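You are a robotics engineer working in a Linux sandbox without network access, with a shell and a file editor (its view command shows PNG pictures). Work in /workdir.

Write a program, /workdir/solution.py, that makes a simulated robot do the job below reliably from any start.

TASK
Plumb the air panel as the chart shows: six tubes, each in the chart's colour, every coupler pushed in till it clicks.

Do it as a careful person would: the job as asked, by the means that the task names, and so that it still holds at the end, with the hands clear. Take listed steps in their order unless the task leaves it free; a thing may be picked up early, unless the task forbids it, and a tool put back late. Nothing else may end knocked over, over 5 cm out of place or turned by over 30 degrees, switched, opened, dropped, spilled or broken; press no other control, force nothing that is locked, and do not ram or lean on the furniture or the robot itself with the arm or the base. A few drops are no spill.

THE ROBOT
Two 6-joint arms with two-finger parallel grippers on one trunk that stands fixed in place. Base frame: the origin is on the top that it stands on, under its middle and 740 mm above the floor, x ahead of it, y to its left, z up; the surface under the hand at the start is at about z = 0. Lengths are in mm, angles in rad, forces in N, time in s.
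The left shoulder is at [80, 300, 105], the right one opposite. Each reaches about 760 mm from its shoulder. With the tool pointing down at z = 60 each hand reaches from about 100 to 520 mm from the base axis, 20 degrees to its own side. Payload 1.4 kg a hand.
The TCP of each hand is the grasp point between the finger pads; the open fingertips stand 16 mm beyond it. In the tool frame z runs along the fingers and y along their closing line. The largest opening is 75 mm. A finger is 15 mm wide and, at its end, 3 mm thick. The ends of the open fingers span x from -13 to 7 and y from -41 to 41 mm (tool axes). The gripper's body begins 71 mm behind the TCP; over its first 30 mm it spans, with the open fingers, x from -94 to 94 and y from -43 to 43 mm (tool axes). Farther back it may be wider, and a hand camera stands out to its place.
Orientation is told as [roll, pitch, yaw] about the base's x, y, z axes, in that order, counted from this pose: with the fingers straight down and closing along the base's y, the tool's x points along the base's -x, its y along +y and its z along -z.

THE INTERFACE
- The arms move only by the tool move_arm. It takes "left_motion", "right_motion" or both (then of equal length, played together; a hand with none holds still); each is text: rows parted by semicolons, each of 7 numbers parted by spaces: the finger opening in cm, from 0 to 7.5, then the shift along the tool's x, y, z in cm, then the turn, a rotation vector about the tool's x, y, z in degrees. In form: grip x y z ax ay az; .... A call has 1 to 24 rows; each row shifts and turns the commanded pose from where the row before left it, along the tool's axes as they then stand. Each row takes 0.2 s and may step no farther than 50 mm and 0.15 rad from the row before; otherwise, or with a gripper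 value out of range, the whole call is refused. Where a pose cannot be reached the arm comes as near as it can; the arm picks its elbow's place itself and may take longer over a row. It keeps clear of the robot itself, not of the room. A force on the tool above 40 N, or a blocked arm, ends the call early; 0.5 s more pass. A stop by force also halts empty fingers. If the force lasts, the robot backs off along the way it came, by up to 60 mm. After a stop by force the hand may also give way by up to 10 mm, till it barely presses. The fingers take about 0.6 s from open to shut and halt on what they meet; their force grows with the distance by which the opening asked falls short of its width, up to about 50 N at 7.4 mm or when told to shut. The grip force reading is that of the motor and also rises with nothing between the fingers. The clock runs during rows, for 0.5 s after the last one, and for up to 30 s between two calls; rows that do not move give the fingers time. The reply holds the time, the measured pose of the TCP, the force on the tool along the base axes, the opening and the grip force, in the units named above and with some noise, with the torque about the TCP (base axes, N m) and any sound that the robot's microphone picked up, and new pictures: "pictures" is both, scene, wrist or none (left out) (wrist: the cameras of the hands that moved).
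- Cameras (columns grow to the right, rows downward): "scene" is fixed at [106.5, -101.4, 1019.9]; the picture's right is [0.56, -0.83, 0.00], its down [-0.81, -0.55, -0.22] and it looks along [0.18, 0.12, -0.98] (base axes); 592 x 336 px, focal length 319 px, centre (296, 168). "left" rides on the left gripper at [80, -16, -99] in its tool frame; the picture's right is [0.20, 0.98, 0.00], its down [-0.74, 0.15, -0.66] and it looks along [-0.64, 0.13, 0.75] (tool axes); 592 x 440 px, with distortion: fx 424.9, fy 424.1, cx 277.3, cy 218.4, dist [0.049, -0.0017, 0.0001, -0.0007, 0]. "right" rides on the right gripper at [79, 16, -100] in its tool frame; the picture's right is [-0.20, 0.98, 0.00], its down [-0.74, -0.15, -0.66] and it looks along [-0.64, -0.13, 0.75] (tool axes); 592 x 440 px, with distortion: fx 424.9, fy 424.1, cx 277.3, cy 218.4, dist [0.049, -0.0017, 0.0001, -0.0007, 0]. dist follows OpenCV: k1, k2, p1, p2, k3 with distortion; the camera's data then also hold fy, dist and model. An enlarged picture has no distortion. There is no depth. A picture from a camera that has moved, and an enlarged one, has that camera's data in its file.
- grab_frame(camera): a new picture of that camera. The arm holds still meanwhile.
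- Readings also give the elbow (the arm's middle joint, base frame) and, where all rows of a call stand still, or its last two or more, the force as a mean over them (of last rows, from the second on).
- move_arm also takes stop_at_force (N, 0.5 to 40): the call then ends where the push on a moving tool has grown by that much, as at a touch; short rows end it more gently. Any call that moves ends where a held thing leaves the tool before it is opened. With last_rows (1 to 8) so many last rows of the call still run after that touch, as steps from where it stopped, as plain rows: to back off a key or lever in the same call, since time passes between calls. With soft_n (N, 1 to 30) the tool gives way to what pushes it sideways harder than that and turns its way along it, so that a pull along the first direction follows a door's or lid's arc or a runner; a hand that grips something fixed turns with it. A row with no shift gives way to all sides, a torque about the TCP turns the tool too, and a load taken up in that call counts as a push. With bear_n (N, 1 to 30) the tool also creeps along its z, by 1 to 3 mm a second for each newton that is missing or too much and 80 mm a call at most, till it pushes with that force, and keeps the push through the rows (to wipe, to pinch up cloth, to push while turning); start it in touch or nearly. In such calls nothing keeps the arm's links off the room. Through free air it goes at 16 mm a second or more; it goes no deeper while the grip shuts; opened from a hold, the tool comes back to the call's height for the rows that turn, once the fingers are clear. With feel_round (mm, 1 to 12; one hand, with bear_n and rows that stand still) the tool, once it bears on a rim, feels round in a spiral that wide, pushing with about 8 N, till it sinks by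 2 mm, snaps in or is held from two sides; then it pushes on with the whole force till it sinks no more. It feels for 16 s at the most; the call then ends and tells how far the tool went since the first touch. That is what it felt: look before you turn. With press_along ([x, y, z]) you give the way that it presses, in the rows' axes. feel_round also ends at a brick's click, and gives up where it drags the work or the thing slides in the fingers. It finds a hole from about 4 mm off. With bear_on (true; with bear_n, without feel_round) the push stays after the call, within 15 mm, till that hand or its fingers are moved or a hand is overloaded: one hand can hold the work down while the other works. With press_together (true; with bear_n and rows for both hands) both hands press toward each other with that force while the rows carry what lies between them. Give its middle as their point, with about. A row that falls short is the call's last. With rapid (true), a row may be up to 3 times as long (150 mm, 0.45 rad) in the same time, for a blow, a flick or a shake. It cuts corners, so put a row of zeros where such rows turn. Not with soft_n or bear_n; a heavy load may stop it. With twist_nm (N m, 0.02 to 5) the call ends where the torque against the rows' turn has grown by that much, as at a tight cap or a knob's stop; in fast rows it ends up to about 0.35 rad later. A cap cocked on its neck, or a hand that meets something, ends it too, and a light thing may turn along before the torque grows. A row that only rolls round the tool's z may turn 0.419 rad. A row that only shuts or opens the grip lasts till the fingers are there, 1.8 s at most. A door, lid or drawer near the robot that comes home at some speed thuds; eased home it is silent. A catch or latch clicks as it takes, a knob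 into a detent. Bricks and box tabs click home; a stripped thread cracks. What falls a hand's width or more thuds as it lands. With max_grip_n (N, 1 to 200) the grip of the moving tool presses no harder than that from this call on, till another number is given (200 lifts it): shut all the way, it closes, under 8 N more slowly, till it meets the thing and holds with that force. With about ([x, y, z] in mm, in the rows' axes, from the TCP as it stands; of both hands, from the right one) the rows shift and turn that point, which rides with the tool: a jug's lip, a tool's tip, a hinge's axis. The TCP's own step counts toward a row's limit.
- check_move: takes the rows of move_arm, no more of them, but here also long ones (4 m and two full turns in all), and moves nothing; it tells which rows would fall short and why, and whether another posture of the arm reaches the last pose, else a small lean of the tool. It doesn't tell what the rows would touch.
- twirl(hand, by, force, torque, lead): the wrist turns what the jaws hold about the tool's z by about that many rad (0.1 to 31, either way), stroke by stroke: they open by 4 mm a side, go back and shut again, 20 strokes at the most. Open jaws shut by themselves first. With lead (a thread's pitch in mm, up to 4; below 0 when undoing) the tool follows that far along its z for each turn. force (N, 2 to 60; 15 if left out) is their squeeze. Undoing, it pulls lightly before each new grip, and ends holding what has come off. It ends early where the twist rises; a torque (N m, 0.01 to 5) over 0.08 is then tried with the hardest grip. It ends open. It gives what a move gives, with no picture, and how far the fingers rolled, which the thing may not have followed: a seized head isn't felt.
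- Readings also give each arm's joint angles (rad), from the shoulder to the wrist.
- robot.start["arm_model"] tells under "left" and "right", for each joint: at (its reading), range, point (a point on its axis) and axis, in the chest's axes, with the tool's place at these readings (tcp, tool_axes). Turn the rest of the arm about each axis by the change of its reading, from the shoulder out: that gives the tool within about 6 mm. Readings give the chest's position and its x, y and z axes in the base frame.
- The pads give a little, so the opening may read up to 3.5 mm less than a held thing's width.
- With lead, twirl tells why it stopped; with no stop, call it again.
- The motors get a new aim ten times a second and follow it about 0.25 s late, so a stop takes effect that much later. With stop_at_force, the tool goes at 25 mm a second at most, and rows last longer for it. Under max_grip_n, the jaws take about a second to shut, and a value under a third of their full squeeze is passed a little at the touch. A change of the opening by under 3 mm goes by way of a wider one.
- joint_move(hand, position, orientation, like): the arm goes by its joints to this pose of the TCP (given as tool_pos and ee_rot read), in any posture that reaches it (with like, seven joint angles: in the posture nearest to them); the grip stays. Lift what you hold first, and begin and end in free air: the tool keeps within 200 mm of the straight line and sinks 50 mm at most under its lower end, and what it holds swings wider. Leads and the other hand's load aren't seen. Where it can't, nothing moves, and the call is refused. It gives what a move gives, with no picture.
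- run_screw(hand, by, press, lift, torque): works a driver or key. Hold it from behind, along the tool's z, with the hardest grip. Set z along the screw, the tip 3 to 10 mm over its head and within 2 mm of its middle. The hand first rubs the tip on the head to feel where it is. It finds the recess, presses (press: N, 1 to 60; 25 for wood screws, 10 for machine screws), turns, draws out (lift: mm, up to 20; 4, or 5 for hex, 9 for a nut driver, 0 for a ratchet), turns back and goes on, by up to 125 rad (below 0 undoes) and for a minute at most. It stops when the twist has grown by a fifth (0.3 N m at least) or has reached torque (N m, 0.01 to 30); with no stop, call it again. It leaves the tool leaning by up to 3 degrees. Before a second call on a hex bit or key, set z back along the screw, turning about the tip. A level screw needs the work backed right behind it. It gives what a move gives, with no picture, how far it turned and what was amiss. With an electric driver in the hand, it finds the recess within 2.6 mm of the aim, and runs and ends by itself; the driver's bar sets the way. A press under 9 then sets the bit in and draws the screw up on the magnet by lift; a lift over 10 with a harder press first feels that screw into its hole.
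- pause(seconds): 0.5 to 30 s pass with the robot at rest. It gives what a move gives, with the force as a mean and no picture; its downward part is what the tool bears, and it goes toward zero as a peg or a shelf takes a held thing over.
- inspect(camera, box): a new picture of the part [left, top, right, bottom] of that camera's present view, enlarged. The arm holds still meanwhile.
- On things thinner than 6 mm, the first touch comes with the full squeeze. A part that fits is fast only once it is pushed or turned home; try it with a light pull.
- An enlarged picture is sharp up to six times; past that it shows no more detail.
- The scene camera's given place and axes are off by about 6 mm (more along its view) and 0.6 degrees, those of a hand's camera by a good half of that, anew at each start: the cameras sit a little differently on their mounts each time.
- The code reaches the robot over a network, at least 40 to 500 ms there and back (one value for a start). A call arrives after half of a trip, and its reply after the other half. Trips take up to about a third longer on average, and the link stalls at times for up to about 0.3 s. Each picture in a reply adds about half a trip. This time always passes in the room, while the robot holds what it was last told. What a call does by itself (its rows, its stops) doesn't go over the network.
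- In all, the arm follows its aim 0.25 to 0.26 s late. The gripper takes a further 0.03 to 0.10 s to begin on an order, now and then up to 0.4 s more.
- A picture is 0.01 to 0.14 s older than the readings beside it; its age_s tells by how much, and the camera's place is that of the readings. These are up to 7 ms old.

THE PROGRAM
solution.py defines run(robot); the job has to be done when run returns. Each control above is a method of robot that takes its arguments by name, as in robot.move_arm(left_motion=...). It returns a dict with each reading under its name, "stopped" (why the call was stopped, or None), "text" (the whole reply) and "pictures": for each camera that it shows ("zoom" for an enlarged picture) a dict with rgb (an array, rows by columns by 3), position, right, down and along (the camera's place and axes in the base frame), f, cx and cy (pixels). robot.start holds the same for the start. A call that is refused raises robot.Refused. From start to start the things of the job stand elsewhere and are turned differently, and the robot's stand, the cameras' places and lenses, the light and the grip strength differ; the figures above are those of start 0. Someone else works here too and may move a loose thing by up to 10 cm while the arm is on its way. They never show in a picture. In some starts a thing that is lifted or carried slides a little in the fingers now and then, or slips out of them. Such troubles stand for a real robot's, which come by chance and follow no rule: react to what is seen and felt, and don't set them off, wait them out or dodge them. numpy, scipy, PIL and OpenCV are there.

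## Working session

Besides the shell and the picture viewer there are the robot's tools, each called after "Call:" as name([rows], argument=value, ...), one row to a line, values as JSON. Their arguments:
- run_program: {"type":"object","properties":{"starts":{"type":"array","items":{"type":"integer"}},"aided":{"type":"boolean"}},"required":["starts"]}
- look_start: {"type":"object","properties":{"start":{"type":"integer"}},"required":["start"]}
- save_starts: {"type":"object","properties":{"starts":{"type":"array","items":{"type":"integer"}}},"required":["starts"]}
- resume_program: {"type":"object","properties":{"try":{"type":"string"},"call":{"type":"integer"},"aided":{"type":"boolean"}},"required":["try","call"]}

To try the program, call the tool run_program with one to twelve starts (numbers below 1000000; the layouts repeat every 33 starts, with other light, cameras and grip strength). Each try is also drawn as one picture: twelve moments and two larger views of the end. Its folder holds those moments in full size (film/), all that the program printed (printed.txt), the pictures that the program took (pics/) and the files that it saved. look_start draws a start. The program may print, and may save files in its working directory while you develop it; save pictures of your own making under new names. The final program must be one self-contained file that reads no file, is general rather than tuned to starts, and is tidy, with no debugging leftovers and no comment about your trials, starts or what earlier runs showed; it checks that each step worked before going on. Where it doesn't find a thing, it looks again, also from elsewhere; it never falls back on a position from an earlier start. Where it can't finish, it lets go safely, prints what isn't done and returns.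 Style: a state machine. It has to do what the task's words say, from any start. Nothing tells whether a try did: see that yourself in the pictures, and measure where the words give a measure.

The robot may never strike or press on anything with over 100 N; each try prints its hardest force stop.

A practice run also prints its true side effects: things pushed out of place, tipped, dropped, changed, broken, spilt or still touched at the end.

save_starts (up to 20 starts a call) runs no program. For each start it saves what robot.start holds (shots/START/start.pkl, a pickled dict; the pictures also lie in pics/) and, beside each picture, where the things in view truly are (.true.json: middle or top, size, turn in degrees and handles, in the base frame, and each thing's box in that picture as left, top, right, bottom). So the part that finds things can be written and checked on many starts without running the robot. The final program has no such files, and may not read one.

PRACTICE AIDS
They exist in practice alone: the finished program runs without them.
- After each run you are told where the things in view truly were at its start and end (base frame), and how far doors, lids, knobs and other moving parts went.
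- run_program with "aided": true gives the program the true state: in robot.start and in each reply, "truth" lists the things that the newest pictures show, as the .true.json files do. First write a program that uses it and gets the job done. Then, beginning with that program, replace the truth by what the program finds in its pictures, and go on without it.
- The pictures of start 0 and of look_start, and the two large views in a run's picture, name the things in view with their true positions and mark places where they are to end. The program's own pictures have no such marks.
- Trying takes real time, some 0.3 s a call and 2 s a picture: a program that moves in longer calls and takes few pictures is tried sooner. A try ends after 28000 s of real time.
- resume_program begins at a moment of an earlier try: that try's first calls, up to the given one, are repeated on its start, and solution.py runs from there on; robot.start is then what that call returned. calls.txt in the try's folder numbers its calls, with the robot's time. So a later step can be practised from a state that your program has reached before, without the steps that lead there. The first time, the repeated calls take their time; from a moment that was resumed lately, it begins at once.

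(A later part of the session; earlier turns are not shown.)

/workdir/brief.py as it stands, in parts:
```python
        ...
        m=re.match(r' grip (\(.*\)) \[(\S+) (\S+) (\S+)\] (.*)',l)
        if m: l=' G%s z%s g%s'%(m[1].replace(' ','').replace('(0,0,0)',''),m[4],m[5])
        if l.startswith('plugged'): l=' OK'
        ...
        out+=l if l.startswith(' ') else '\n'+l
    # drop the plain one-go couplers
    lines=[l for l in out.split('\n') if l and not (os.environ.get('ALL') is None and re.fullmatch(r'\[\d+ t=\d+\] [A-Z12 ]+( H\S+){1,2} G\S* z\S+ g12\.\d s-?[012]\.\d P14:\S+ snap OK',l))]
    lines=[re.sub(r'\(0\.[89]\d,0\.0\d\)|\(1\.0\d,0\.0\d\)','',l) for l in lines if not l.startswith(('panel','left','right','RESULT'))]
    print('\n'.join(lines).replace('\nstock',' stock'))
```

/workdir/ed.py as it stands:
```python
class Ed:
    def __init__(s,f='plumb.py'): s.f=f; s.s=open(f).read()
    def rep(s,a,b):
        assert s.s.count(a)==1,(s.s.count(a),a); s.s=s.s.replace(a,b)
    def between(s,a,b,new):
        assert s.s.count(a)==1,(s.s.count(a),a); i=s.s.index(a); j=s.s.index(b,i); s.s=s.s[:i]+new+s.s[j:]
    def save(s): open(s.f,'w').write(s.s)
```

```bash
cd /workdir && python3 - <<'E'
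from ed import Ed
e=Ed('brief.py')
e.rep("""    print(out)""","""    # drop the plain one-go couplers
    lines=[l for l in out.split('\\n') if l and not (os.environ.get('ALL') is None and re.fullmatch(r'\\[\\d+ t=\\d+\\] [A-Z12 ]+( H\\S+){1,2} G\\S* z\\S+ g12\\.\\d s-?[012]\\.\\d P14:\\S+ snap OK',l))]
    lines=[re.sub(r'\\(0\\.[89]\\d,0\\.0\\d\\)|\\(1\\.0\\d,0\\.0\\d\\)','',l) for l in lines if not l.startswith(('panel','left','right','RESULT'))]
    print('\\n'.join(lines).replace('\\nstock',' stock'))""")
e.rep("replace('(0,0)','')","replace('(0,0,0)','')")
e.save()
E
python3 brief.py 020_start42 020_start47 020_start50
```

```text
===== 020_start42
[0 t=0] survey stock al332,353/-8 al322,291/-8 ul316,245/11 ul330,184/12 ll347,108/-4 ll342,44/-4 ur392,9/-4 lr266,-17/3 ur387,-53/-4 lr269,-80/1 ar374,-235/11 ar388,-298/12
[43 t=70] 2A H398,11/13 H398,10/14 G(-7,7,0) z0.6 g13.1 s0.0 P14:19,-2,2 snap OK
[83 t=128] END B H289,-78/-2(0.73,0.28)
[85 t=130] scan stock al333,354/-7 al323,291/-7 lr309,-42/-21 lr291,-77/-1(0.83,0.17) ar375,-235/11 ar388,-297/11
[119 t=191] END B H304,-114/-53(0.58,0.25) H305,-112/-53(0.76,0.22) G(-21,28,0) z1.9 g15.0
[130 t=202] let_go
[131 t=204] scan stock lr314,-115/-52(0.66,0.27) ar375,-236/11 ar388,-298/10
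[134 t=211] END B H314,-114/-52(0.7,0.18) G(-14,28,-14) z2. g12.0 s3.0 P14:-3,0,-9 P14:6,0,-1 snap >> call 153 stopped in row 5 (right hand): the held thing left the tool; the commanded pose is now the measured one P14:0,0,5
[153 t=240] let_go
[154 t=242] scan stock lr428,42/-10(0.40,0.30) ar374,-236/11 ar388,-298/11
[180 t=285] END B
[180 t=285] scan stock lr452,202/-176(0.43,0.08)
[183 t=291] END B
[183 t=291] scan stock lr432,38/166(0.24,0.40)
[186 t=296] END B
[186 t=296] scan stock lr453,201/-176(0.45,0.08)
[189 t=302] check_ports
[191 t=306] finish
Not done: the yellow tube is not plugged into END B.
===== 020_start47
[0 t=0] survey stock al325,357/-21 al302,297/-21 ul274,196/8 ll385,148/6 ul283,132/8(0.97,0.16) ll393,83/5 ur357,-24/1 ur359,-88/2 lr309,-163/33 lr344,-217/33(0.81,0.21) ar400,-262/-25 ar373,-319/-25
[122 t=216] 2B H310,-161/33(0.62,0.2) G(-35,14,0) z2. g12.9
[130 t=228] lay_down
[132 t=230] let_go
[133 t=232] scan >> call 135 right hand out of reach, approached as far as the arm can: row 4 (row 4: joint 4 at its end (1 is at the shoulder); short by 5.0 mm and 0 >> call 135 heard: pop >> call 135 stopped in row 4 (right hand): the force on the tool passed its limit at 41 N (the readings are from after the stop); the commanded pose  stock lr352,-92/1 lr341,-218/-19
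[136 t=238] check_ports G z0. g12.9 >> call 143 heard: pop P14:14,1,1 snap OK
[147 t=258] check_ports
[162 t=282] 2B H369,-90/28 H373,-84/26 G(-28,7,0) z0.5 g13.7
[172 t=294] lay_down
[174 t=297] let_go
[175 t=299] scan stock lr355,-51/53 ar321,-271/-96
[178 t=306] X H317,-274/-110(0.66,0.13) >> call 181 right hand out of reach, approached as far as the arm can: row 1 (row 1: joint 6 at its end (1 is at the shoulder); short by 13.0 mm and  >> call 182 right hand out of reach, approached as far as the arm can: row 1 (row 1: joint 6 at its end (1 is at the shoulder); short by 13.0 mm and  >> call 183 right hand out of reach, approached as far as the arm can: row 1 (row 1: joint 6 at its end (1 is at the shoulder); short by 11.0 mm and  >> call 184 right hand out of reach, approached as far as the arm can: row 1 (row 1: joint 6 at its end (1 is at the shoulder); short by 10.0 mm and 
[184 t=314] let_go
[185 t=316] scan stock lr354,-49/54 ar321,-271/-95
[199 t=344] X H318,-271/-110(0.54,0.13) >> call 202 right hand out of reach, approached as far as the arm can: row 1 (row 1: joint 6 at its end (1 is at the shoulder); short by 10.0 mm and  >> call 203 right hand out of reach, approached as far as the arm can: row 1 (row 1: joint 6 at its end (1 is at the shoulder); short by 11.0 mm and  >> call 204 right hand out of reach, approached as far as the arm can: row 1 (row 1: joint 6 at its end (1 is at the shoulder); short by 10.0 mm and  >> call 205 right hand out of reach, approached as far as the arm can: row 1 (row 1: joint 6 at its end (1 is at the shoulder); short by 9.0 mm and 0
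[205 t=351] let_go
[206 t=353] scan stock ar320,-271/-98
[209 t=361] X >> call 211 right hand out of reach, approached as far as the arm can: row 13 (row 13: joint 6 at its end (1 is at the shoulder); short by 4.0 mm and H317,-272/-110(0.68,0.13) >> call 212 right hand out of reach, approached as far as the arm can: row 1 (row 1: joint 6 at its end (1 is at the shoulder); short by 10.0 mm and  >> call 213 right hand out of reach, approached as far as the arm can: row 1 (row 1: joint 6 at its end (1 is at the shoulder); short by 10.0 mm and  >> call 214 right hand out of reach, approached as far as the arm can: row 1 (row 1: joint 6 at its end (1 is at the shoulder); short by 9.0 mm and 0 >> call 215 right hand out of reach, approached as far as the arm can: row 1 (row 1: joint 6 at its end (1 is at the shoulder); short by 8.0 mm and 0
[215 t=369] let_go
[216 t=370] scan stock ar319,-271/-98
[219 t=379] X H318,-271/-110(0.85,0.11)(-0.2, 0) G(7,0,0) z0.5 g14.1
[225 t=389] lay_down
[227 t=394] let_go
[228 t=396] scan stock ar324,-62/107(0.84,0.11)
[231 t=403] X H309,-59/59(0.41,0.22) H328,-46/105 H310,-44/113(0.49,0.19) H314,-52/-63(0.47,0.23)
[243 t=417] scan stock ar324,-63/107(0.84,0.10)
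[246 t=425] check_ports
[248 t=430] finish
Not done: the black tube is not plugged into X.
===== 020_start50
[0 t=0] survey stock al332,322/33 al367,270/32 ul304,201/11 ul328,150/14 ll396,100/-3 ll392,36/-3 ur384,-62/1 lr319,-82/5 ur386,-125/2(0.79,0.01) lr326,-145/5(0.97,0.10) ar405,-283/-17 ar385,-343/-18
[39 t=77] 2A H387,-61/7 G z-0.1 g13.0 s-0.5 P14:17,-1,1 snap OK
[78 t=146] END B H326,-146/9(0.66,0.22) G(0,21,0) z1. g12.7 s2.5 P14:11,0,-1 P19:13,0,0 P14:5,0,4 P14:11,0,-2 P19:15,0,-1 snap OK
[100 t=185] 2B H395,-115/17 H397,-113/14(0.74,0.02) G z0. g12.7 s-0.5 P14:12,-1,2 P19:14,-1,2 P14:12,-2,3 P19:13,-1,3 P14:6,0,-5 P14:6,4,0 P14:12,-2,2 P19:14,-2,2 P14:6,0,9
[139 t=249] lay_down
[141 t=251] let_go
[142 t=253] scan stock al332,322/33 al367,270/31 lr427,-26/35 ar405,-282/-17 ar386,-344/-18
[145 t=260] 2B
[145 t=260] scan stock al332,323/33 al368,271/32 lr426,-26/36 ar404,-282/-17 ar386,-344/-18
[148 t=268] 2B
[148 t=268] scan stock al332,323/33 al367,271/32 lr425,-25/35 ar405,-283/-17 ar386,-344/-18
[151 t=276] 2B
[151 t=276] scan stock al332,323/33 al367,271/31 lr427,-26/35 ar405,-282/-17 ar386,-343/-18
[163 t=302] OUT H332,320/62(0.96,0.0) H334,321/64(0.92,0.0) G z-0.1 g13.0 s0.5 P14:16,0,0 snap OK
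[195 t=365] 2B
[195 t=365] scan stock lr426,-25/36
[198 t=372] 2B
[198 t=372] scan stock lr426,-25/35
[201 t=378] check_ports
[203 t=383] finish
Not done: the yellow tube is not plugged into 2B.
```

```bash
cd /workdir && wc -l plumb.py && sed -n 1,420p plumb.py
```

```text
1111 plumb.py
"""Plumbs the air panel: six tubes, twelve push-in couplers, seen with the hand cameras only."""
from dataclasses import dataclass
from functools import cached_property
from itertools import combinations

import cv2
import numpy as np
from scipy.optimize import least_squares
from scipy.spatial.transform import Rotation

BLUE, YELLOW, BLACK = range(3)
COLOURS = ('blue', 'yellow', 'black')
SIGN = {'left': 1, 'right': -1}
UP = np.array([0, 0, 1.0])

# The panel's ports from left to right, and their distance from its middle.
PORTS = ('OUT', 'SIDE A', 'SIDE B', 'P', '1A', '1B', '2A', '2B', 'X', 'END A', 'END B', 'IN')
PORT_Y = np.array([310, 230, 180, 100, 60, 20, -20, -60, -100, -180, -230, -310.0])
PORT_Z = 40.0
RING_RADIUS = 9.0


@dataclass(frozen=True)
class Tube:
    colour: int
    ports: tuple
    side: str


# The chart. Inner tubes come first, so that finished loops cover few loose couplers.
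CHART = (Tube(YELLOW, (2, 5), 'left'), Tube(BLUE, (6, 9), 'right'), Tube(BLUE, (1, 4), 'left'),
         Tube(YELLOW, (7, 10), 'right'), Tube(BLACK, (0, 3), 'left'), Tube(BLACK, (8, 11), 'right'))


# ---------------------------------------------------------------- geometry

FINGERS_DOWN = np.diag([-1.0, 1.0, -1.0])


def unit(v):
    return v / np.linalg.norm(v, axis=-1, keepdims=True)


def turn(vector):
    return Rotation.from_rotvec(vector).as_matrix()


def turn_of(R):
    return Rotation.from_matrix(R).as_rotvec()


def attitude(roll, pitch, yaw):
    return Rotation.from_euler('xyz', [roll, pitch, yaw]).as_matrix() @ FINGERS_DOWN


def wrap(angle):
    return (angle + np.pi) % (2 * np.pi) - np.pi


def port_places(panel):
    x, y, yaw = panel
    return np.c_[x - np.sin(yaw) * PORT_Y, y + np.cos(yaw) * PORT_Y, np.full(12, PORT_Z)]


def lying(x, y, heading, height=7.0):
    """The pose of a level coupler: its middle, and axes with x toward the nipple."""
    return np.array([x, y, height]), turn(heading * UP)


# ---------------------------------------------------------------- pictures

def sample(image, uv):
    uv = np.asarray(uv, np.float32) - 0.5
    flat = uv.reshape(-1, uv.shape[-2], 2)
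    out = cv2.remap(image, flat[..., 0], flat[..., 1], cv2.INTER_LINEAR, borderMode=cv2.BORDER_REPLICATE)
    return out.reshape(uv.shape[:-1] + image.shape[2:])


def paints(rgb):
    """How blue, how yellow or brass, and how black each pixel is, with the light's cast taken out."""
    f = rgb.astype(np.float32)
    bright = f.mean(2)
    plain = (bright > np.percentile(bright, 55)) & (np.ptp(f, axis=2) < 0.3 * bright)
    f = cv2.GaussianBlur(f / np.median(f[plain], axis=0).astype(np.float32), (0, 0), 0.6)
    bright = f.max(2)
    ground = cv2.morphologyEx(cv2.medianBlur(bright, 5), cv2.MORPH_CLOSE, np.ones((81, 81)))
    ground = cv2.blur(ground, (31, 31)).clip(0.6, 1.1)
    tint = (f[..., 2] - f[..., 0]) / (f[..., 2] + f[..., 0] + 0.15)
    blue = np.clip(0.5 + (tint - 0.22) / 0.2, 0, 1)
    warm = np.clip(0.5 - (tint + 0.22) / 0.2, 0, 1)
    black = np.clip(0.5 + (0.5 - bright / ground) / 0.22, 0, 1) * (1 - blue) * (1 - warm)
    sheen = cv2.morphologyEx(black, cv2.MORPH_CLOSE, cv2.getStructuringElement(cv2.MORPH_ELLIPSE, (15, 15)))
    black = np.maximum(black, sheen * np.clip((0.9 - bright / ground) / 0.12, 0, 1) * (1 - blue) * (1 - warm))
    return np.dstack([blue, warm, black]).astype(np.float32)


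class View:
    """A picture with its camera; hidden marks the pixels that the fingers take up."""

    def __init__(self, picture):
        self.rgb = picture['rgb']
        self.pos = self.axes = self.hidden = None
        self.f = np.array([picture['f'], picture.get('fy', picture['f'])], float)
        self.c = np.array([picture['cx'], picture['cy']], float)
        self.dist = np.asarray(picture.get('dist', np.zeros(5)), float)

    @cached_property
    def paint(self):
        return paints(self.rgb)

    def pixels(self, slopes):
        k1, k2, p1, p2, k3 = self.dist
        x, y = slopes[..., 0], slopes[..., 1]
        r2 = x * x + y * y
        gain = 1 + r2 * (k1 + r2 * (k2 + r2 * k3))
        return self.c + self.f * np.stack([x * gain + 2 * p1 * x * y + p2 * (r2 + 2 * x * x),
                                           y * gain + 2 * p2 * x * y + p1 * (r2 + 2 * y * y)], -1)

    def slopes(self, uv):
        xy = (uv - self.c) / self.f
        for _ in range(5):
            xy = xy + (uv - self.pixels(xy)) / self.f
        return xy

    def project(self, points):
        C = (points - self.pos) @ self.axes
        return self.pixels(C[..., :2] / np.maximum(C[..., 2:], 20))

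    def rays(self, uv):
        xy = self.slopes(uv)
        return np.concatenate([xy, np.ones_like(xy[..., :1])], -1) @ self.axes.T

    def meet(self, uv, point, normal):
        rays = self.rays(uv)
        return self.pos + rays * (((point - self.pos) @ normal) / (rays @ normal))[..., None]

    def shows(self, uv):
        inside = ((uv > 1) & (uv < np.array(self.rgb.shape[1::-1]) - 1)).all(-1)
        return inside & (sample(self.hidden, uv) < 0.5)


def find_rings(view):
    """The whole brass rings round free ports: (slopes of the middle, depth by size)."""
    f = cv2.GaussianBlur(view.rgb.astype(np.float32), (0, 0), 0.65)
    chroma = f[..., 0] - f[..., 2]
    warmth = chroma / (f.mean(2) + 10)
    warmth -= np.median(warmth[f.max(2) > np.percentile(f.max(2), 45)])
    rings, middles = [], []
    for level in (0.42, 0.3, 0.58):
        contours, tree = cv2.findContours((warmth > level).astype(np.uint8), cv2.RETR_CCOMP, cv2.CHAIN_APPROX_NONE)
        for contour, (_, _, child, parent) in zip(contours, tree[0] if contours else []):
            if parent >= 0 or child < 0 or len(contour) < 25:
                continue
            middle, size, angle = cv2.fitEllipse(contour)
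            middle, radii = np.array(middle) + 0.5, np.array(size) / 2
            axes = turn(np.radians(angle) * UP)[:2, :2].T
            if radii[1] > 2.2 * radii[0] or any(np.linalg.norm(middle - m) < 6 for m in middles):
                continue
            if np.std(np.linalg.norm((contour[:, 0] + 0.5 - middle) @ axes.T / radii, axis=1)) * radii[1] > 0.6:
                continue
            angles = np.linspace(0, 2 * np.pi, 48, endpoint=False)
            spokes = (np.c_[np.cos(angles), np.sin(angles)] * (radii + 0.5)) @ axes
            across = np.linspace(-1, 1, 29) * min(3.5, radii[0] / 3.5)
            profile = sample(chroma, middle + spokes[:, None] + unit(spokes)[:, None] * across[:, None])
            high, low = profile[:, :3].mean(1, keepdims=True), profile[:, -3:].mean(1, keepdims=True)
            if np.min(high - low) < max(0.3 * np.median(high - low), 1):
                continue
            share = np.clip((profile - low) / (high - low), 0, 1).mean(1)
            edge = middle + spokes + unit(spokes) * (across[-1] * (2 * share - 1))[:, None]
            anchor = view.pos + 200 * view.rays(middle)
            on_face = view.meet(edge, anchor, np.array([1.0, 0, 0])) - anchor
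            (y, z), (narrow, wide), _ = cv2.fitEllipse(on_face[:, 1:].astype(np.float32))
            if wide < 1.35 * narrow:
                middles.append(middle)
                rings.append((view.slopes(view.project(anchor + [0, y, z])), 400 * RING_RADIUS / np.sqrt(narrow * wide)))
    return rings


def name_rings(view, rings):
    """Tells the rings' ports by the pattern of their gaps: (ports, rough panel pose), or None."""
    if len(rings) < 4:
        return None
    P = view.pos + np.array([np.r_[xy, 1] * depth for xy, depth in rings]) @ view.axes.T
    along = np.linalg.svd(P - P.mean(0))[2][0]
    spots = (P - P.mean(0)) @ along * np.sign(along[1])
    options = []
    for scale in (0.95, 0.975, 1, 1.025, 1.05):
        for shift in np.arange(-150, 151, 2.0):
            y = P[:, 1].mean() - shift + spots * scale
            ports = np.abs(y[:, None] - PORT_Y).argmin(1)
            options.append((np.sqrt(np.mean((y - PORT_Y[ports]) ** 2)), list(ports)))
    cost, ports = min(options)
    rival = min(c for c, other in options if other != ports)
    if cost > 4 or rival < 2 * cost + 2 or len(set(ports)) < len(ports):
        return None
    return ports, np.r_[P[:, 0].mean(), (P[:, 1] - PORT_Y[ports]).mean(), 0]


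def match_rings(view, rings, panel, within):
    """The rings that lie near a port of the known panel: (port, slopes)."""
    C = (port_places(panel) - view.pos) @ view.axes
    matches = []
    for xy, depth in rings:
        miss = np.linalg.norm(C[:, :2] - xy * C[:, 2:], axis=1)
        port = miss.argmin()
        if miss[port] < within and abs(depth / C[port, 2] - 1) < 0.15:
            matches.append((port, xy))
    return matches


def find_fingers(views):
    """The shut fingers are what is dark in every picture: their mask and the pixel of their tip."""
    greys = [cv2.GaussianBlur(view.rgb.mean(2), (0, 0), 0.6) for view in views]
    bright = np.percentile([g / np.percentile(g[:130], 70) for g in greys], 80, axis=0)
    dark = cv2.morphologyEx((bright < 0.55).astype(np.uint8), cv2.MORPH_OPEN, np.ones((3, 3)))
    _, labels, stats, _ = cv2.connectedComponentsWithStats(dark)
    rows, cols = np.nonzero(labels == 1 + stats[1:, cv2.CC_STAT_AREA].argmax())
    mask = np.zeros(dark.shape, np.float32)
    for row in np.unique(rows):
        mask[row, cols[rows == row].min():cols[rows == row].max() + 1] = 1
    tip = np.array([cols[rows < rows.min() + 6].mean() + 0.5, rows.min()])
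    return cv2.dilate(mask, np.ones((7, 7))), tip


# ---------------------------------------------------------------- couplers

def prism(start, start_radius, end, end_radius, flat=0.414):
    ring = np.array([(a * p, b * q) for a in (1, -1) for b in (1, -1) for p, q in ((1, flat), (flat, 1))])
    return np.vstack([np.c_[np.full(8, x), radius * ring] for x, radius in ((start, start_radius), (end, end_radius))])


# A coupler along its own x: brass nipple, body, steel collar and the first bit of tube.
PARTS = np.array([prism(10, 3.5, 21.2, 3.2), prism(-16, 7, 10, 7, 0.55), prism(-22, 3.9, -16, 5), prism(-32, 3, -22, 3)])
NIPPLE_TIP = np.array([22.0, 0, 0])
NIPPLE_LENGTH = 12.0
SEATED_DEPTH = 8.5      # a nipple that is in less deep than this cannot be latched


class Patch:
    """The pixels round a coupler's presumed place, and how well a pose of the coupler explains them."""

    def __init__(self, view, colour, pose, margin, grain):
        self.view, self.colour, self.blur = view, colour, 1.5 * grain
        self.depth = max((pose[0] - view.pos) @ view.axes[:, 2], 20)
        outline = self.outlines(pose).reshape(-1, 2)
        grid = [np.arange(a - margin, b + margin, grain) for a, b in zip(outline.min(0), outline.max(0))]
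        self.xy = np.stack(np.meshgrid(*grid), -1).reshape(-1, 2).astype(np.float32)
        self.xy = self.xy[self.distance(outline) < margin]
        uv = view.pixels(self.xy / self.depth)
        self.seen = view.shows(uv).astype(np.float32)
        paint = sample(view.paint, uv)
        self.own, self.warm = paint[:, colour], paint[:, YELLOW]
        self.other = paint.sum(1) - self.own

    def outlines(self, pose):
        C = (PARTS @ pose[1].T + pose[0] - self.view.pos) @ self.view.axes
        return (C[..., :2] / np.maximum(C[..., 2:], 20) * self.depth).astype(np.float32)

    def distance(self, points):
        hull = cv2.convexHull(points)[:, 0]
        outward = unit((np.roll(hull, -1, 0) - hull)[:, ::-1] * np.float32([1, -1]))
        return (outward @ self.xy.T - (outward * hull).sum(1)[:, None]).max(0)

    def cover(self, pose):
        """The share of each pixel that each part takes up, nearer parts hiding farther ones."""
        outlines, free, shares = self.outlines(pose), 1.0, [None] * len(PARTS)
        for i in np.argsort(np.abs(PARTS[:, :, 0].mean(1) - (self.view.pos - pose[0]) @ pose[1][:, 0])):
            shares[i] = free * np.clip(0.5 - self.distance(outlines[i]) / self.blur, 0, 1)
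            free = free - shares[i]
        return shares

    def misfit(self, pose):
        nipple, body, collar, stub = self.cover(pose)
        weight = self.seen * (1 - 0.6 * self.other)
        if self.colour == YELLOW:
            return (body + stub + nipple - self.own) * weight
        painted = body + stub + collar * self.own * (self.colour == BLACK)
        return np.r_[(painted - self.own) * weight, (nipple - self.warm) * self.seen]

    def fit(self, pose_of, start, steps, spread=np.inf):
        """Gauss-Newton over the parameters of pose_of: (parameters, cost)."""
        x = start = np.array(start, float)
        steps = np.array(steps, float)

        def residuals(x):
            return np.r_[self.misfit(pose_of(x)), 2 * (x - start) / spread]

        r = residuals(x)
        for _ in range(8):
            J = np.array([residuals(x + d) - residuals(x - d) for d in np.diag(steps) / 2])
            dx = np.linalg.solve(J @ J.T + 0.01 * np.eye(len(x)), -J @ r) * steps
            for gain in (2.0, 1.0, 0.4):
                better = residuals(x + gain * dx)
                if better @ better < r @ r:
                    x, r = x + gain * dx, better
                    break
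            else:
                break
        return x, r @ r

    def grades(self, pose):
        """How much of the body is in view, and the share of the right paint on each part and round them."""
        nipple, body, _, stub = self.cover(pose)
        gap = np.min([self.distance(outline) for outline in self.outlines(pose)], 0)

        def share(paint, where):
            return float(((paint * where) @ self.seen + 0.5) / (where @ self.seen + 1))

        return dict(seen=float(body @ self.seen / (body.sum() + 1)), body=share(self.own, body),
                    covered=share(self.other, body), nipple=share(self.warm, nipple), stub=share(self.own, stub),
                    halo=share(self.own, 1.0 * ((gap > 1.2) & (gap < 4))))


@dataclass(eq=False)
class Coupler:
    colour: int
    place: np.ndarray
    heading: float
    score: float = 0.0
    clutter: float = 0.0
    height: float = 7.0
    tube: Tube = None

    @property
    def pose(self):
        return lying(*self.place, self.heading, self.height)


class Surroundings:
    """A map of the other tubes and couplers round a coupler, in its own axes and counted from the grip."""
    OWN = (prism(8, 5.5, 24, 5), prism(-18, 9, 12, 9, 0.55), prism(-24, 6, -15, 7), prism(-70, 10, -18, 5))
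    X, Y = (axis.ravel() for axis in np.meshgrid(np.arange(-60, 61, 2.0), np.arange(-50, 51, 2.0)))

    def __init__(self, view, coupler, height_of=lambda colour, places: np.full(len(places), 9.0)):
        """height_of tells how high a tube of a colour would be at places."""
        middle, axes = coupler.pose
        foreign = [(view.paint[..., colour] > 0.7).astype(np.float32) for colour in range(3)]
        for part, colour in [*zip(self.OWN, (YELLOW, BLACK, BLACK, coupler.colour)), (self.OWN[1], coupler.colour)]:
            outline = view.project(part @ axes.T + middle).clip(-2000, 2000).astype(np.int32)
            cv2.fillConvexPoly(foreign[colour], cv2.convexHull(outline), 0)
        self.places = middle[:2] + np.c_[self.X + GRIP_STATION, self.Y] @ axes[:2, :2].T
        self.taken = self.low = np.zeros(len(self.X))
        for colour in range(3):
            z = height_of(colour, self.places)
            uv = view.project(np.c_[self.places, z])
            there = np.where(view.shows(uv), sample(foreign[colour], uv), 0.04)
            self.taken, self.low = np.maximum(self.taken, there), np.maximum(self.low, there * (z < 24))

    def within(self, x0, x1, y, half_width):
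        return (self.X >= x0) & (self.X <= x1) & (np.abs(self.Y - y) <= half_width)

    def clutter(self, along=0):
        """The share of the open fingers' room on the table that other things take up."""
        return self.low[self.within(along - 9, along + 9, 0, 17)].mean()

    def berth_cost(self, berth, face):
        """How badly a spot suits for the fingers to come down at, and for the coupler to be lifted from."""
        blocked = np.maximum(self.taken, self.places[:, 0] > face - 4)
        crowding = sum(blocked[self.within(berth[0] - 14, berth[0] + 32, berth[1], width)].mean() for width in (12, 20))
        distance = np.hypot(*berth)
        way = np.array(berth) / max(distance, 1)
        ahead = self.X * way[0] + self.Y * way[1]
        swept = (np.abs(self.X * way[1] - self.Y * way[0]) < 8) & (ahead > 0) & (ahead < distance)
        return crowding + (self.taken * ahead)[swept].sum() / 2000 + distance / 600 + max(berth[0], 0) * self.clutter() / 60

    def berths(self, face):
        return sorted(((x, y) for x in range(-42, 22, 7) for y in range(-35, 36, 7)), key=lambda b: self.berth_cost(b, face))

    def landing(self, berth):
        """Where along the coupler's line, between the berth and the grip, the open fingers best go down."""
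        return min(np.linspace(0, berth[0], 4), key=lambda along: self.clutter(along) + abs(along) / 600)


def fit_lying(view, colour, place):
    """The coupler that lies about there, or None."""
    def pose_of(x):
        return lying(*x)

    patch = Patch(view, colour, lying(*place, 0), 28, 1.8)
    headings = np.linspace(-np.pi, np.pi, 24, endpoint=False)
    costs = np.array([np.sum(patch.misfit(lying(*place, heading)) ** 2) for heading in headings])
    dips = [i for i in np.argsort(costs) if costs[i] <= min(costs[i - 1], costs[(i + 1) % 24])][:3]
    rough = sorted((patch.fit(pose_of, [*place, headings[i]], [1.5, 1.5, 0.12]) for i in dips), key=lambda fit: fit[1])
    best = None
    for x, _ in rough:
        patch = Patch(view, colour, lying(*x), 6, 0.7)
        x, _ = patch.fit(pose_of, x, [0.6, 0.6, 0.04])
        g = patch.grades(lying(*x))
        if g['seen'] < 0.6 or g['body'] < 0.4 or g['body'] + g['covered'] < 0.8 or g['halo'] > 0.45:
            continue
        score = g['body'] - g['halo'] + 0.5 * g['seen'] + 0.4 * min(g['nipple'], 0.5) + 0.3 * g['stub'] - 0.9
        if best is None or score > best.score:
            best = Coupler(colour, x[:2], wrap(x[2]), score, g['covered'])
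        if score > 0.75:
            break
    if best:
        best.clutter = max(best.clutter, Surroundings(view, best).clutter())
    return best


def find_couplers(view, colour, wanted, hints=()):
    """The couplers of this colour on the table, where wanted(places) holds. Bodies are thicker than tubes."""
    mask = ((view.paint[..., colour] > 0.5) & (view.hidden < 0.5)).astype(np.uint8)
    width = cv2.distanceTransform(cv2.morphologyEx(mask, cv2.MORPH_CLOSE, np.ones((3, 3))), cv2.DIST_L2, 5)
    rows, cols = np.nonzero((width >= cv2.dilate(width, np.ones((5, 5)))) & (width > 4))
    P = view.meet(np.c_[cols, rows] + 0.5, 7 * UP, UP)
    radius = width[rows, cols] * ((P - view.pos) @ view.axes[:, 2]) / view.f[0]
    keep = (radius > 5) & (radius < 16) & (np.linalg.norm(P - view.pos, axis=1) < 480) & wanted(P[:, :2])
    found, tried = [], []
    for place in [*P[keep][np.argsort(-radius[keep]), :2], *hints]:
        if all(np.linalg.norm(place - other) > 11 for other in tried):
            coupler = fit_lying(view, colour, place)
            tried.append(place)
            if coupler:
                found.append(coupler)
                tried.append(coupler.place)
    return found


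def depth_in_port(views, colour, mouth, facing):
```

```bash
cd /workdir && sed -n 420,760p plumb.py
```

```text
def depth_in_port(views, colour, mouth, facing):
    """How deep a coupler's nipple sits in a port: minus infinity for an empty port, None for a hidden one."""
    def pose_of(x):
        return mouth + facing @ ([*x, 0] - NIPPLE_TIP), facing

    seated = pose_of([NIPPLE_LENGTH, 0])
    patches = [Patch(view, colour, pose_of([8, 0]), 11, 0.8) for view in views]
    clear = [g['seen'] - g['covered'] for g in (patch.grades(seated) for patch in patches)]
    if max(clear) < 0.6:
        return None
    patch = patches[np.argmax(clear)]
    x, _ = min((patch.fit(pose_of, [depth, 0], [0.8, 0.8], 6) for depth in (NIPPLE_LENGTH, 4)), key=lambda fit: fit[1])
    g = patch.grades(pose_of(x))
    return x[0] if g['body'] > 0.6 * (1 - g['covered']) and abs(x[1]) < 6 else -np.inf


def distinct(couplers):
    """One sighting for each coupler, the best first."""
    kept = []
    for coupler in sorted(couplers, key=lambda c: -c.score):
        if all(np.linalg.norm(coupler.place - other.place) > 16 for other in kept):
            kept.append(coupler)
    return kept


# ---------------------------------------------------------------- arms

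JOINTS = [0, 1, 3, 4, 5, 6]
STIFFNESS = np.array([170, 200, 200, 12.5, 12.5, 12.5])   # of the joints, N m per rad
FINGER_TIP = np.array([0, 0, 16.0])                # tool frame
FINGER_CORNER = np.array([5.0, 0, 15.6])           # the point of the shut fingers that the camera sees as their tip
GRIP_STATION = -6.0                                # where along the coupler the fingertips take it


@dataclass
class Stop:
    """A stop on a hand's way: its true pose, mm a row on the way there, a push, a new opening, rows of rest."""
    p: np.ndarray = None
    R: np.ndarray = None
    pace: float = 45.0
    force: np.ndarray = None
    opening: float = None
    wait: int = 0


def as_text(rows):
    return '; '.join(' '.join(f'{x:.4f}' for x in row) for row in rows)


class Chain:
    """An arm's kinematics."""
    MASSES = (1.0, 0.8, 0.4, 0.4, 0.6)

    def __init__(self, start, side):
        model, chest = start['arm_model'][side], np.array(start['chest position'])
        self.at = np.array(model['at'])[JOINTS]
        self.range = np.array(model['range'])[JOINTS]
        self.point = np.array(model['point'])[JOINTS] + chest
        self.axis = unit(np.array(model['axis'])[JOINTS])
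        self.tcp = np.array(model['tcp']) + chest
        self.tool = Rotation.from_matrix(np.array(model['tool_axes']).T).as_matrix()
        self.cross = np.array([np.cross(np.eye(3), axis) for axis in self.axis])

    def forward(self, q):
        """For each row of joint angles: the TCP, the tool's axes, and each joint's point and axis."""
        q = np.atleast_2d(q)
        R, shift, points, axes = np.tile(np.eye(3), (len(q), 1, 1)), np.zeros((len(q), 3)), [], []
        for i, K in enumerate(self.cross):
            points.append(R @ self.point[i] + shift)
            axes.append(R @ self.axis[i])
            angle = (q[:, i] - self.at[i])[:, None, None]
            R = R @ (np.eye(3) + np.sin(angle) * K + (1 - np.cos(angle)) * (K @ K))
            shift = points[-1] - R @ self.point[i]
        return R @ self.tcp + shift, R @ self.tool, np.stack(points, 1), np.stack(axes, 1)

    def jacobian(self, q):
        p, R, points, axes = (x[0] for x in self.forward(q))
        return p, R, np.vstack([np.cross(axes, p - points).T, axes.T])

    def inverse(self, p, R, q):
        """The joint angles for a pose, and how far they stay from their limits."""
        for _ in range(60):
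            p1, R1, J = self.jacobian(q)
            miss = np.r_[p - p1, 200 * turn_of(R @ R1.T)]
            if np.abs(miss).max() < 0.01:
                return q, np.minimum(q - self.range[:, 0], self.range[:, 1] - q).min()
            J[3:] *= 200
            step = np.linalg.solve(J.T @ J + 4 * np.eye(6), J.T @ miss)
            q = q + step * min(1, 0.4 / np.abs(step).max())
        return q, -1.0

    def load(self, q):
        """The weight's torque on the three joints that carry it."""
        p, R, points, axes = self.forward(q)
        middles = [(points[:, i] + points[:, i + 1]) / 2 for i in (1, 2, 3)] + [points[:, 5], p + R @ [-44.0, 0, -100]]
        return np.stack([sum(9.81e-3 * mass * (np.cross(UP, middle - points[:, j]) * axes[:, j]).sum(1)
                             for mass, middle in zip(self.MASSES[j - 1:], middles[j - 1:])) for j in (1, 2, 3)], 1)

    def shift(self, q, dq):
        """How the tool's pose changes when the joints turn on by dq."""
        p0, R0, _, _ = self.forward(q)
        p1, R1, _, _ = self.forward(q + dq)
        return p1 - p0, R1 @ R0.transpose(0, 2, 1)


class Hand:
    """One arm's readings, and the errors that lie between them and the truth.

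    error holds six joint offsets, the sag of three joints under load, and the camera mount's shift and turn.
    """
    SPREAD = np.r_[np.radians([1, 1, 1, 3, 2, 3, 0.2, 0.2, 0.4]), 3, 3, 3, np.radians([0.3, 0.3, 0.3])]

    def __init__(self, start, side):
        self.side, self.chain = side, Chain(start, side)
        self.error, self.sightings = np.zeros(15), []
        self.fingers = self.tip_slopes = None
        self.read(start)
        self.aim, self.opening = (self.p, self.R), self.gap
        picture = start['pictures'][side]
        self.mount_pos = self.R.T @ (np.array(picture['position']) - self.p)
        axes = np.c_[picture['right'], picture['down'], picture['along']]
        self.mount_axes = Rotation.from_matrix(self.R.T @ axes).as_matrix()

    def read(self, reply):
        self.p = np.array(reply[self.side + '_tool_pos'])
        self.R = attitude(*reply[self.side + '_ee_rot'])
        self.q = np.array(reply[self.side + '_joint angles'])[JOINTS]
        self.gap = reply[self.side + '_finger_gap']

    def correction(self, q, error, load=None):
        q = np.atleast_2d(q)
        dq = np.tile(error[:6], (len(q), 1))
        dq[:, 1:4] += error[6:9] * (self.chain.load(q) if load is None else load)
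        return self.chain.shift(q, dq)

    def pose(self):
        """Where the tool truly is."""
        dp, dR = self.correction(self.q, self.error)
        return self.p + dp[0], dR[0] @ self.R

    def command(self, p, R, force=None):
        """What to command so that the tool truly stands at this pose, pushing with this force: (p, R, margin)."""
        q, p1, R1 = self.q, p, R
        for _ in range(3):
            q, margin = self.chain.inverse(p1, R1, q)
            dp, dR = self.correction(q, self.error)
            p1, R1 = p - dp[0], dR[0].T @ R
        if force is not None:
            dp, dR = self.chain.shift(q, self.chain.jacobian(q)[2][:3].T @ force / 1000 / STIFFNESS)
            p1, R1 = p1 + dp[0], dR[0] @ R1
        return p1, R1, margin

    def rows(self, way):
        """The rows that lead from the last commanded pose along a way."""
        (p0, R0), rows = self.aim, []
        for stop in way:
            self.opening = self.opening if stop.opening is None else stop.opening
            if stop.p is not None:
                p, R, _ = self.command(stop.p, stop.R, stop.force)
                twist = turn_of(R0.T @ R)
                count = int(np.ceil(max(np.linalg.norm(p - p0) / stop.pace, np.linalg.norm(twist) / 0.14, 1)))
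                for _ in range(count):
                    rows.append(np.r_[self.opening / 10, R0.T @ (p - p0) / 10 / count, np.degrees(twist) / count])
                    R0 = R0 @ turn(twist / count)
                p0 = p
            rows += [self.still_row()] * stop.wait
        self.aim = (p0, R0)
        return rows

    def still_row(self):
        return np.r_[self.opening / 10, np.zeros(6)]

    def mount(self, error):
        return self.mount_pos + error[9:12], turn(error[12:15]) @ self.mount_axes

    def place(self, view):
        """Sets a view's camera where this hand's camera now is."""
        (p, R), (offset, axes) = self.pose(), self.mount(self.error)
        view.pos, view.axes, view.hidden = p + R @ offset, R @ axes, self.fingers
        return view

    def view(self, picture):
        return self.place(View(picture))

    def note(self, matches):
        for port, xy in matches:
            self.sightings.append(np.r_[self.q, self.p, self.R.ravel(), self.chain.load(self.q)[0], port, xy])

    def misfit(self, error, panel):
        """How far the rays to the sighted rings and to the fingertips pass them by, in standard deviations."""
        offset, axes = self.mount(error)
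        out = [error / self.SPREAD]
        if self.sightings:
            S = np.array(self.sightings)
            dp, dR = self.correction(S[:, :6], error, S[:, 18:21])
            R = dR @ S[:, 9:18].reshape(-1, 3, 3)
            C = np.einsum('ni,nij->nj', port_places(panel)[S[:, 21].astype(int)] - S[:, 6:9] - dp - R @ offset, R @ axes)
            miss = (C[:, :2] - S[:, 22:24] * C[:, 2:]).ravel() / 0.8
            out.append(miss / (1 + miss ** 2 / 9) ** 0.25)
        if self.tip_slopes is not None:
            C = (FINGER_CORNER - offset) @ axes
            out.append((C[:2] - self.tip_slopes * C[2]) / 0.3)
        return np.concatenate(out)


def calibrate(hands, panel):
    """Fits the panel's pose and the hands' errors to all sightings."""
    def residuals(x):
        return np.concatenate([[x[2] / 0.05]] + [h.misfit(e, x[:3]) for h, e in zip(hands, x[3:].reshape(-1, 15))])

    scale = np.concatenate([[5, 5, 0.01]] + [Hand.SPREAD] * len(hands))
    x = least_squares(residuals, np.concatenate([panel] + [h.error for h in hands]), x_scale=scale, max_nfev=20).x
    for hand, error in zip(hands, x[3:].reshape(-1, 15)):
        hand.error = error
    return x[:3]


# ---------------------------------------------------------------- the job

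# Poses for the left hand (x, y, z, pitch, yaw); the right hand's are their mirror images.
SURVEY_POSES = ((330, 300, 130, -0.35, -0.25), (365, 280, 85, -0.45, 0.0), (365, 190, 85, -0.5, 0.25),
                (300, 170, 110, -0.5, -0.35))
LOOKOUTS = ((230, 130, 135, 0.0, -0.35), (220, 200, 135, 0.0, 0.0), (225, 345, 135, 0.0, 0.0))
SPARE_LOOKOUTS = ((300, 390, 130, -0.05, 0.0), (300, 260, 130, -0.05, 0.0), (300, 130, 130, -0.05, -0.2),
                  (300, 125, 130, -0.05, -0.7), (190, 170, 125, 0.1, -0.2), (190, 330, 125, 0.1, 0.2))
PORT_LOOKOUTS = ((-32, 115, 115, -0.3, 0.0), (-32, 255, 115, -0.3, 0.0))     # from the panel's middle
TRAVEL_Z = 85.0         # of the TCP: fingers and a held coupler clear the plugged couplers
WORK_PITCH = -0.47      # leans the gripper back, clear of the panel's top
OPENING = 24.0
# Ways to take a coupler (pitch, turn against its heading). Only the first suits the ports; the others serve to shift it.
GRIPS = ((WORK_PITCH, 0), (-0.2, 0), (0.05, 0), (-0.3, np.pi), (0.05, np.pi), (0.3, 0), (0.3, np.pi))
# Corners of the gripper and its camera in the tool frame.
GRIPPER = np.array([(x, side * y, z) for side in (1, -1) for x, y, z in (
    (-6, 15, 16), (6, 15, 16), (-29, 24, -21), (-61, 37, -44), (-96, 43, -60), (-94, 43, -101), (94, 43, -71), (105, 40, -105))])
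SEARCH = ((0, 0), (0, 4.5), (0, -4.5), (4.5, 0), (-4.5, 0), (0, 9))   # sideways and upward offsets at a port
MOST_TRIES = 6
MOST_SECONDS = 900


def mirrored(pose, side):
    x, y, z, pitch, yaw = pose
    return np.array([x, y * SIGN[side], z], float), attitude(0, pitch, yaw * SIGN[side])


def at_height(p, z):
    return np.r_[p[:2], z]


class Job:
    """The state machine. Each state is a method that returns the next state."""

    def __init__(self, robot):
        self.robot, self.reply = robot, robot.start
        self.hands = {side: Hand(robot.start, side) for side in SIGN}
        self.panel = None
        self.loose, self.fresh = [], False
        self.plugged, self.tries = set(), np.zeros(12, int)
        self.port = self.target = self.hand = self.grip = None
        self.berth = (0, 0)  # where the hand comes down and goes up again, along and beside the coupler
        self.landing = 0.0   # where along the coupler the fingers open
        self.checked = True  # whether the ports were looked at since the last piece of work
        self.popped = False  # whether a coupler was heard to come out since then
        self.held = None     # the held coupler's pose in the tool frame
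        self.slid = 0.0      # how far it seems to have slid upward since it was taken

    # ---- moving and looking

    def move(self, ways, pictures='none', keep_aim=False):
        """Leads hands along ways, counted from where they are or, with keep_aim, from their last command.

        Returns what was heard.
        """
        rows = {}
        for hand, way in ways.items():
            if not keep_aim:
                hand.aim = (hand.p, hand.R)
            rows[hand] = hand.rows(way)
        count, heard = max(map(len, rows.values())), ''
        for first in range(0, count, 24):
            motions = {hand.side + '_motion': as_text((own + [hand.still_row()] * count)[first:min(first + 24, count)])
                       for hand, own in rows.items()}
            self.reply = self.robot.move_arm(pictures=pictures, **motions)
            heard += str(self.reply.get('heard', ''))
            self.popped |= 'pop' in heard
            for hand in self.hands.values():
                hand.read(self.reply)
            if self.reply['stopped'] or 'out of reach' in self.reply['text']:
                for hand in ways:
                    hand.aim = (hand.p, hand.R)
                break
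        return heard

    def go(self, *way, **options):
        return self.move({self.hand: way}, **options)

    def picture(self, hand):
        return self.reply['pictures'].get(hand.side) or self.robot.grab_frame(camera=hand.side)['pictures'][hand.side]

    def settle(self, p, R, within, free_axis):
        """Works the hand to a pose against the joints' friction; along one axis it may stay off. Returns the miss."""
        for count in range(4):
            miss = p - self.hand.pose()[0]
            across = miss - free_axis * (miss @ free_axis)
            if np.linalg.norm(across) < within or count == 3:
                return np.linalg.norm(miss)
            self.go(Stop(p - free_axis * (miss @ free_axis) * (abs(miss @ free_axis) > 6), R))

    @staticmethod
    def way_to(hand, p, R, pace=45.0):
        """A way that rises to the travel height, crosses, and comes down."""
        p0, R0 = hand.pose()
        way = [Stop(at_height(p0, TRAVEL_Z), R0, pace)] if p0[2] < TRAVEL_Z - 15 else []
        if p[2] < TRAVEL_Z - 15:
            way.append(Stop(at_height(p, TRAVEL_Z), R, pace))
        return way + [Stop(p, R, pace)]

    def can_work_at(self, hand, p, R):
        """Whether the hand can come down to this pose, clear of the panel and of the robot itself."""
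        x, y, z = ((p + GRIPPER @ R.T - at_height(self.panel, 0)) @ turn(self.panel[2] * UP)).T
        if np.any((np.abs(y) < 365) & (((x > -3) & (z < 72)) | ((x > 5) & (z < 112)))):
            return False
        p0, R0, rows = hand.p, hand.R, []
        for point in (at_height(p, TRAVEL_Z), p):
            p1, R1, margin = hand.command(point, R)
            if margin < 0.04:
                return False
            rows.append(np.r_[OPENING / 10, R0.T @ (p1 - p0) / 10, np.degrees(turn_of(R0.T @ R1))])
            p0, R0 = p1, R1
        return 'fall short' not in self.robot.check_move(**{hand.side + '_motion': as_text(rows)})['text']

    def park(self, hands):
        """Takes hands back to their own side."""
        homes = {hand: mirrored(LOOKOUTS[-1], hand.side) for hand in hands}
        ways = {hand: self.way_to(hand, p, R) for hand, (p, R) in homes.items() if np.linalg.norm(hand.pose()[0] - p) > 30}
        if ways:
            self.move(ways)

    def look_around(self, pose, origin=np.zeros(3)):
        """Both hands go to a pose with shut fingers and take a picture."""
        ways = {}
        for hand in self.hands.values():
```

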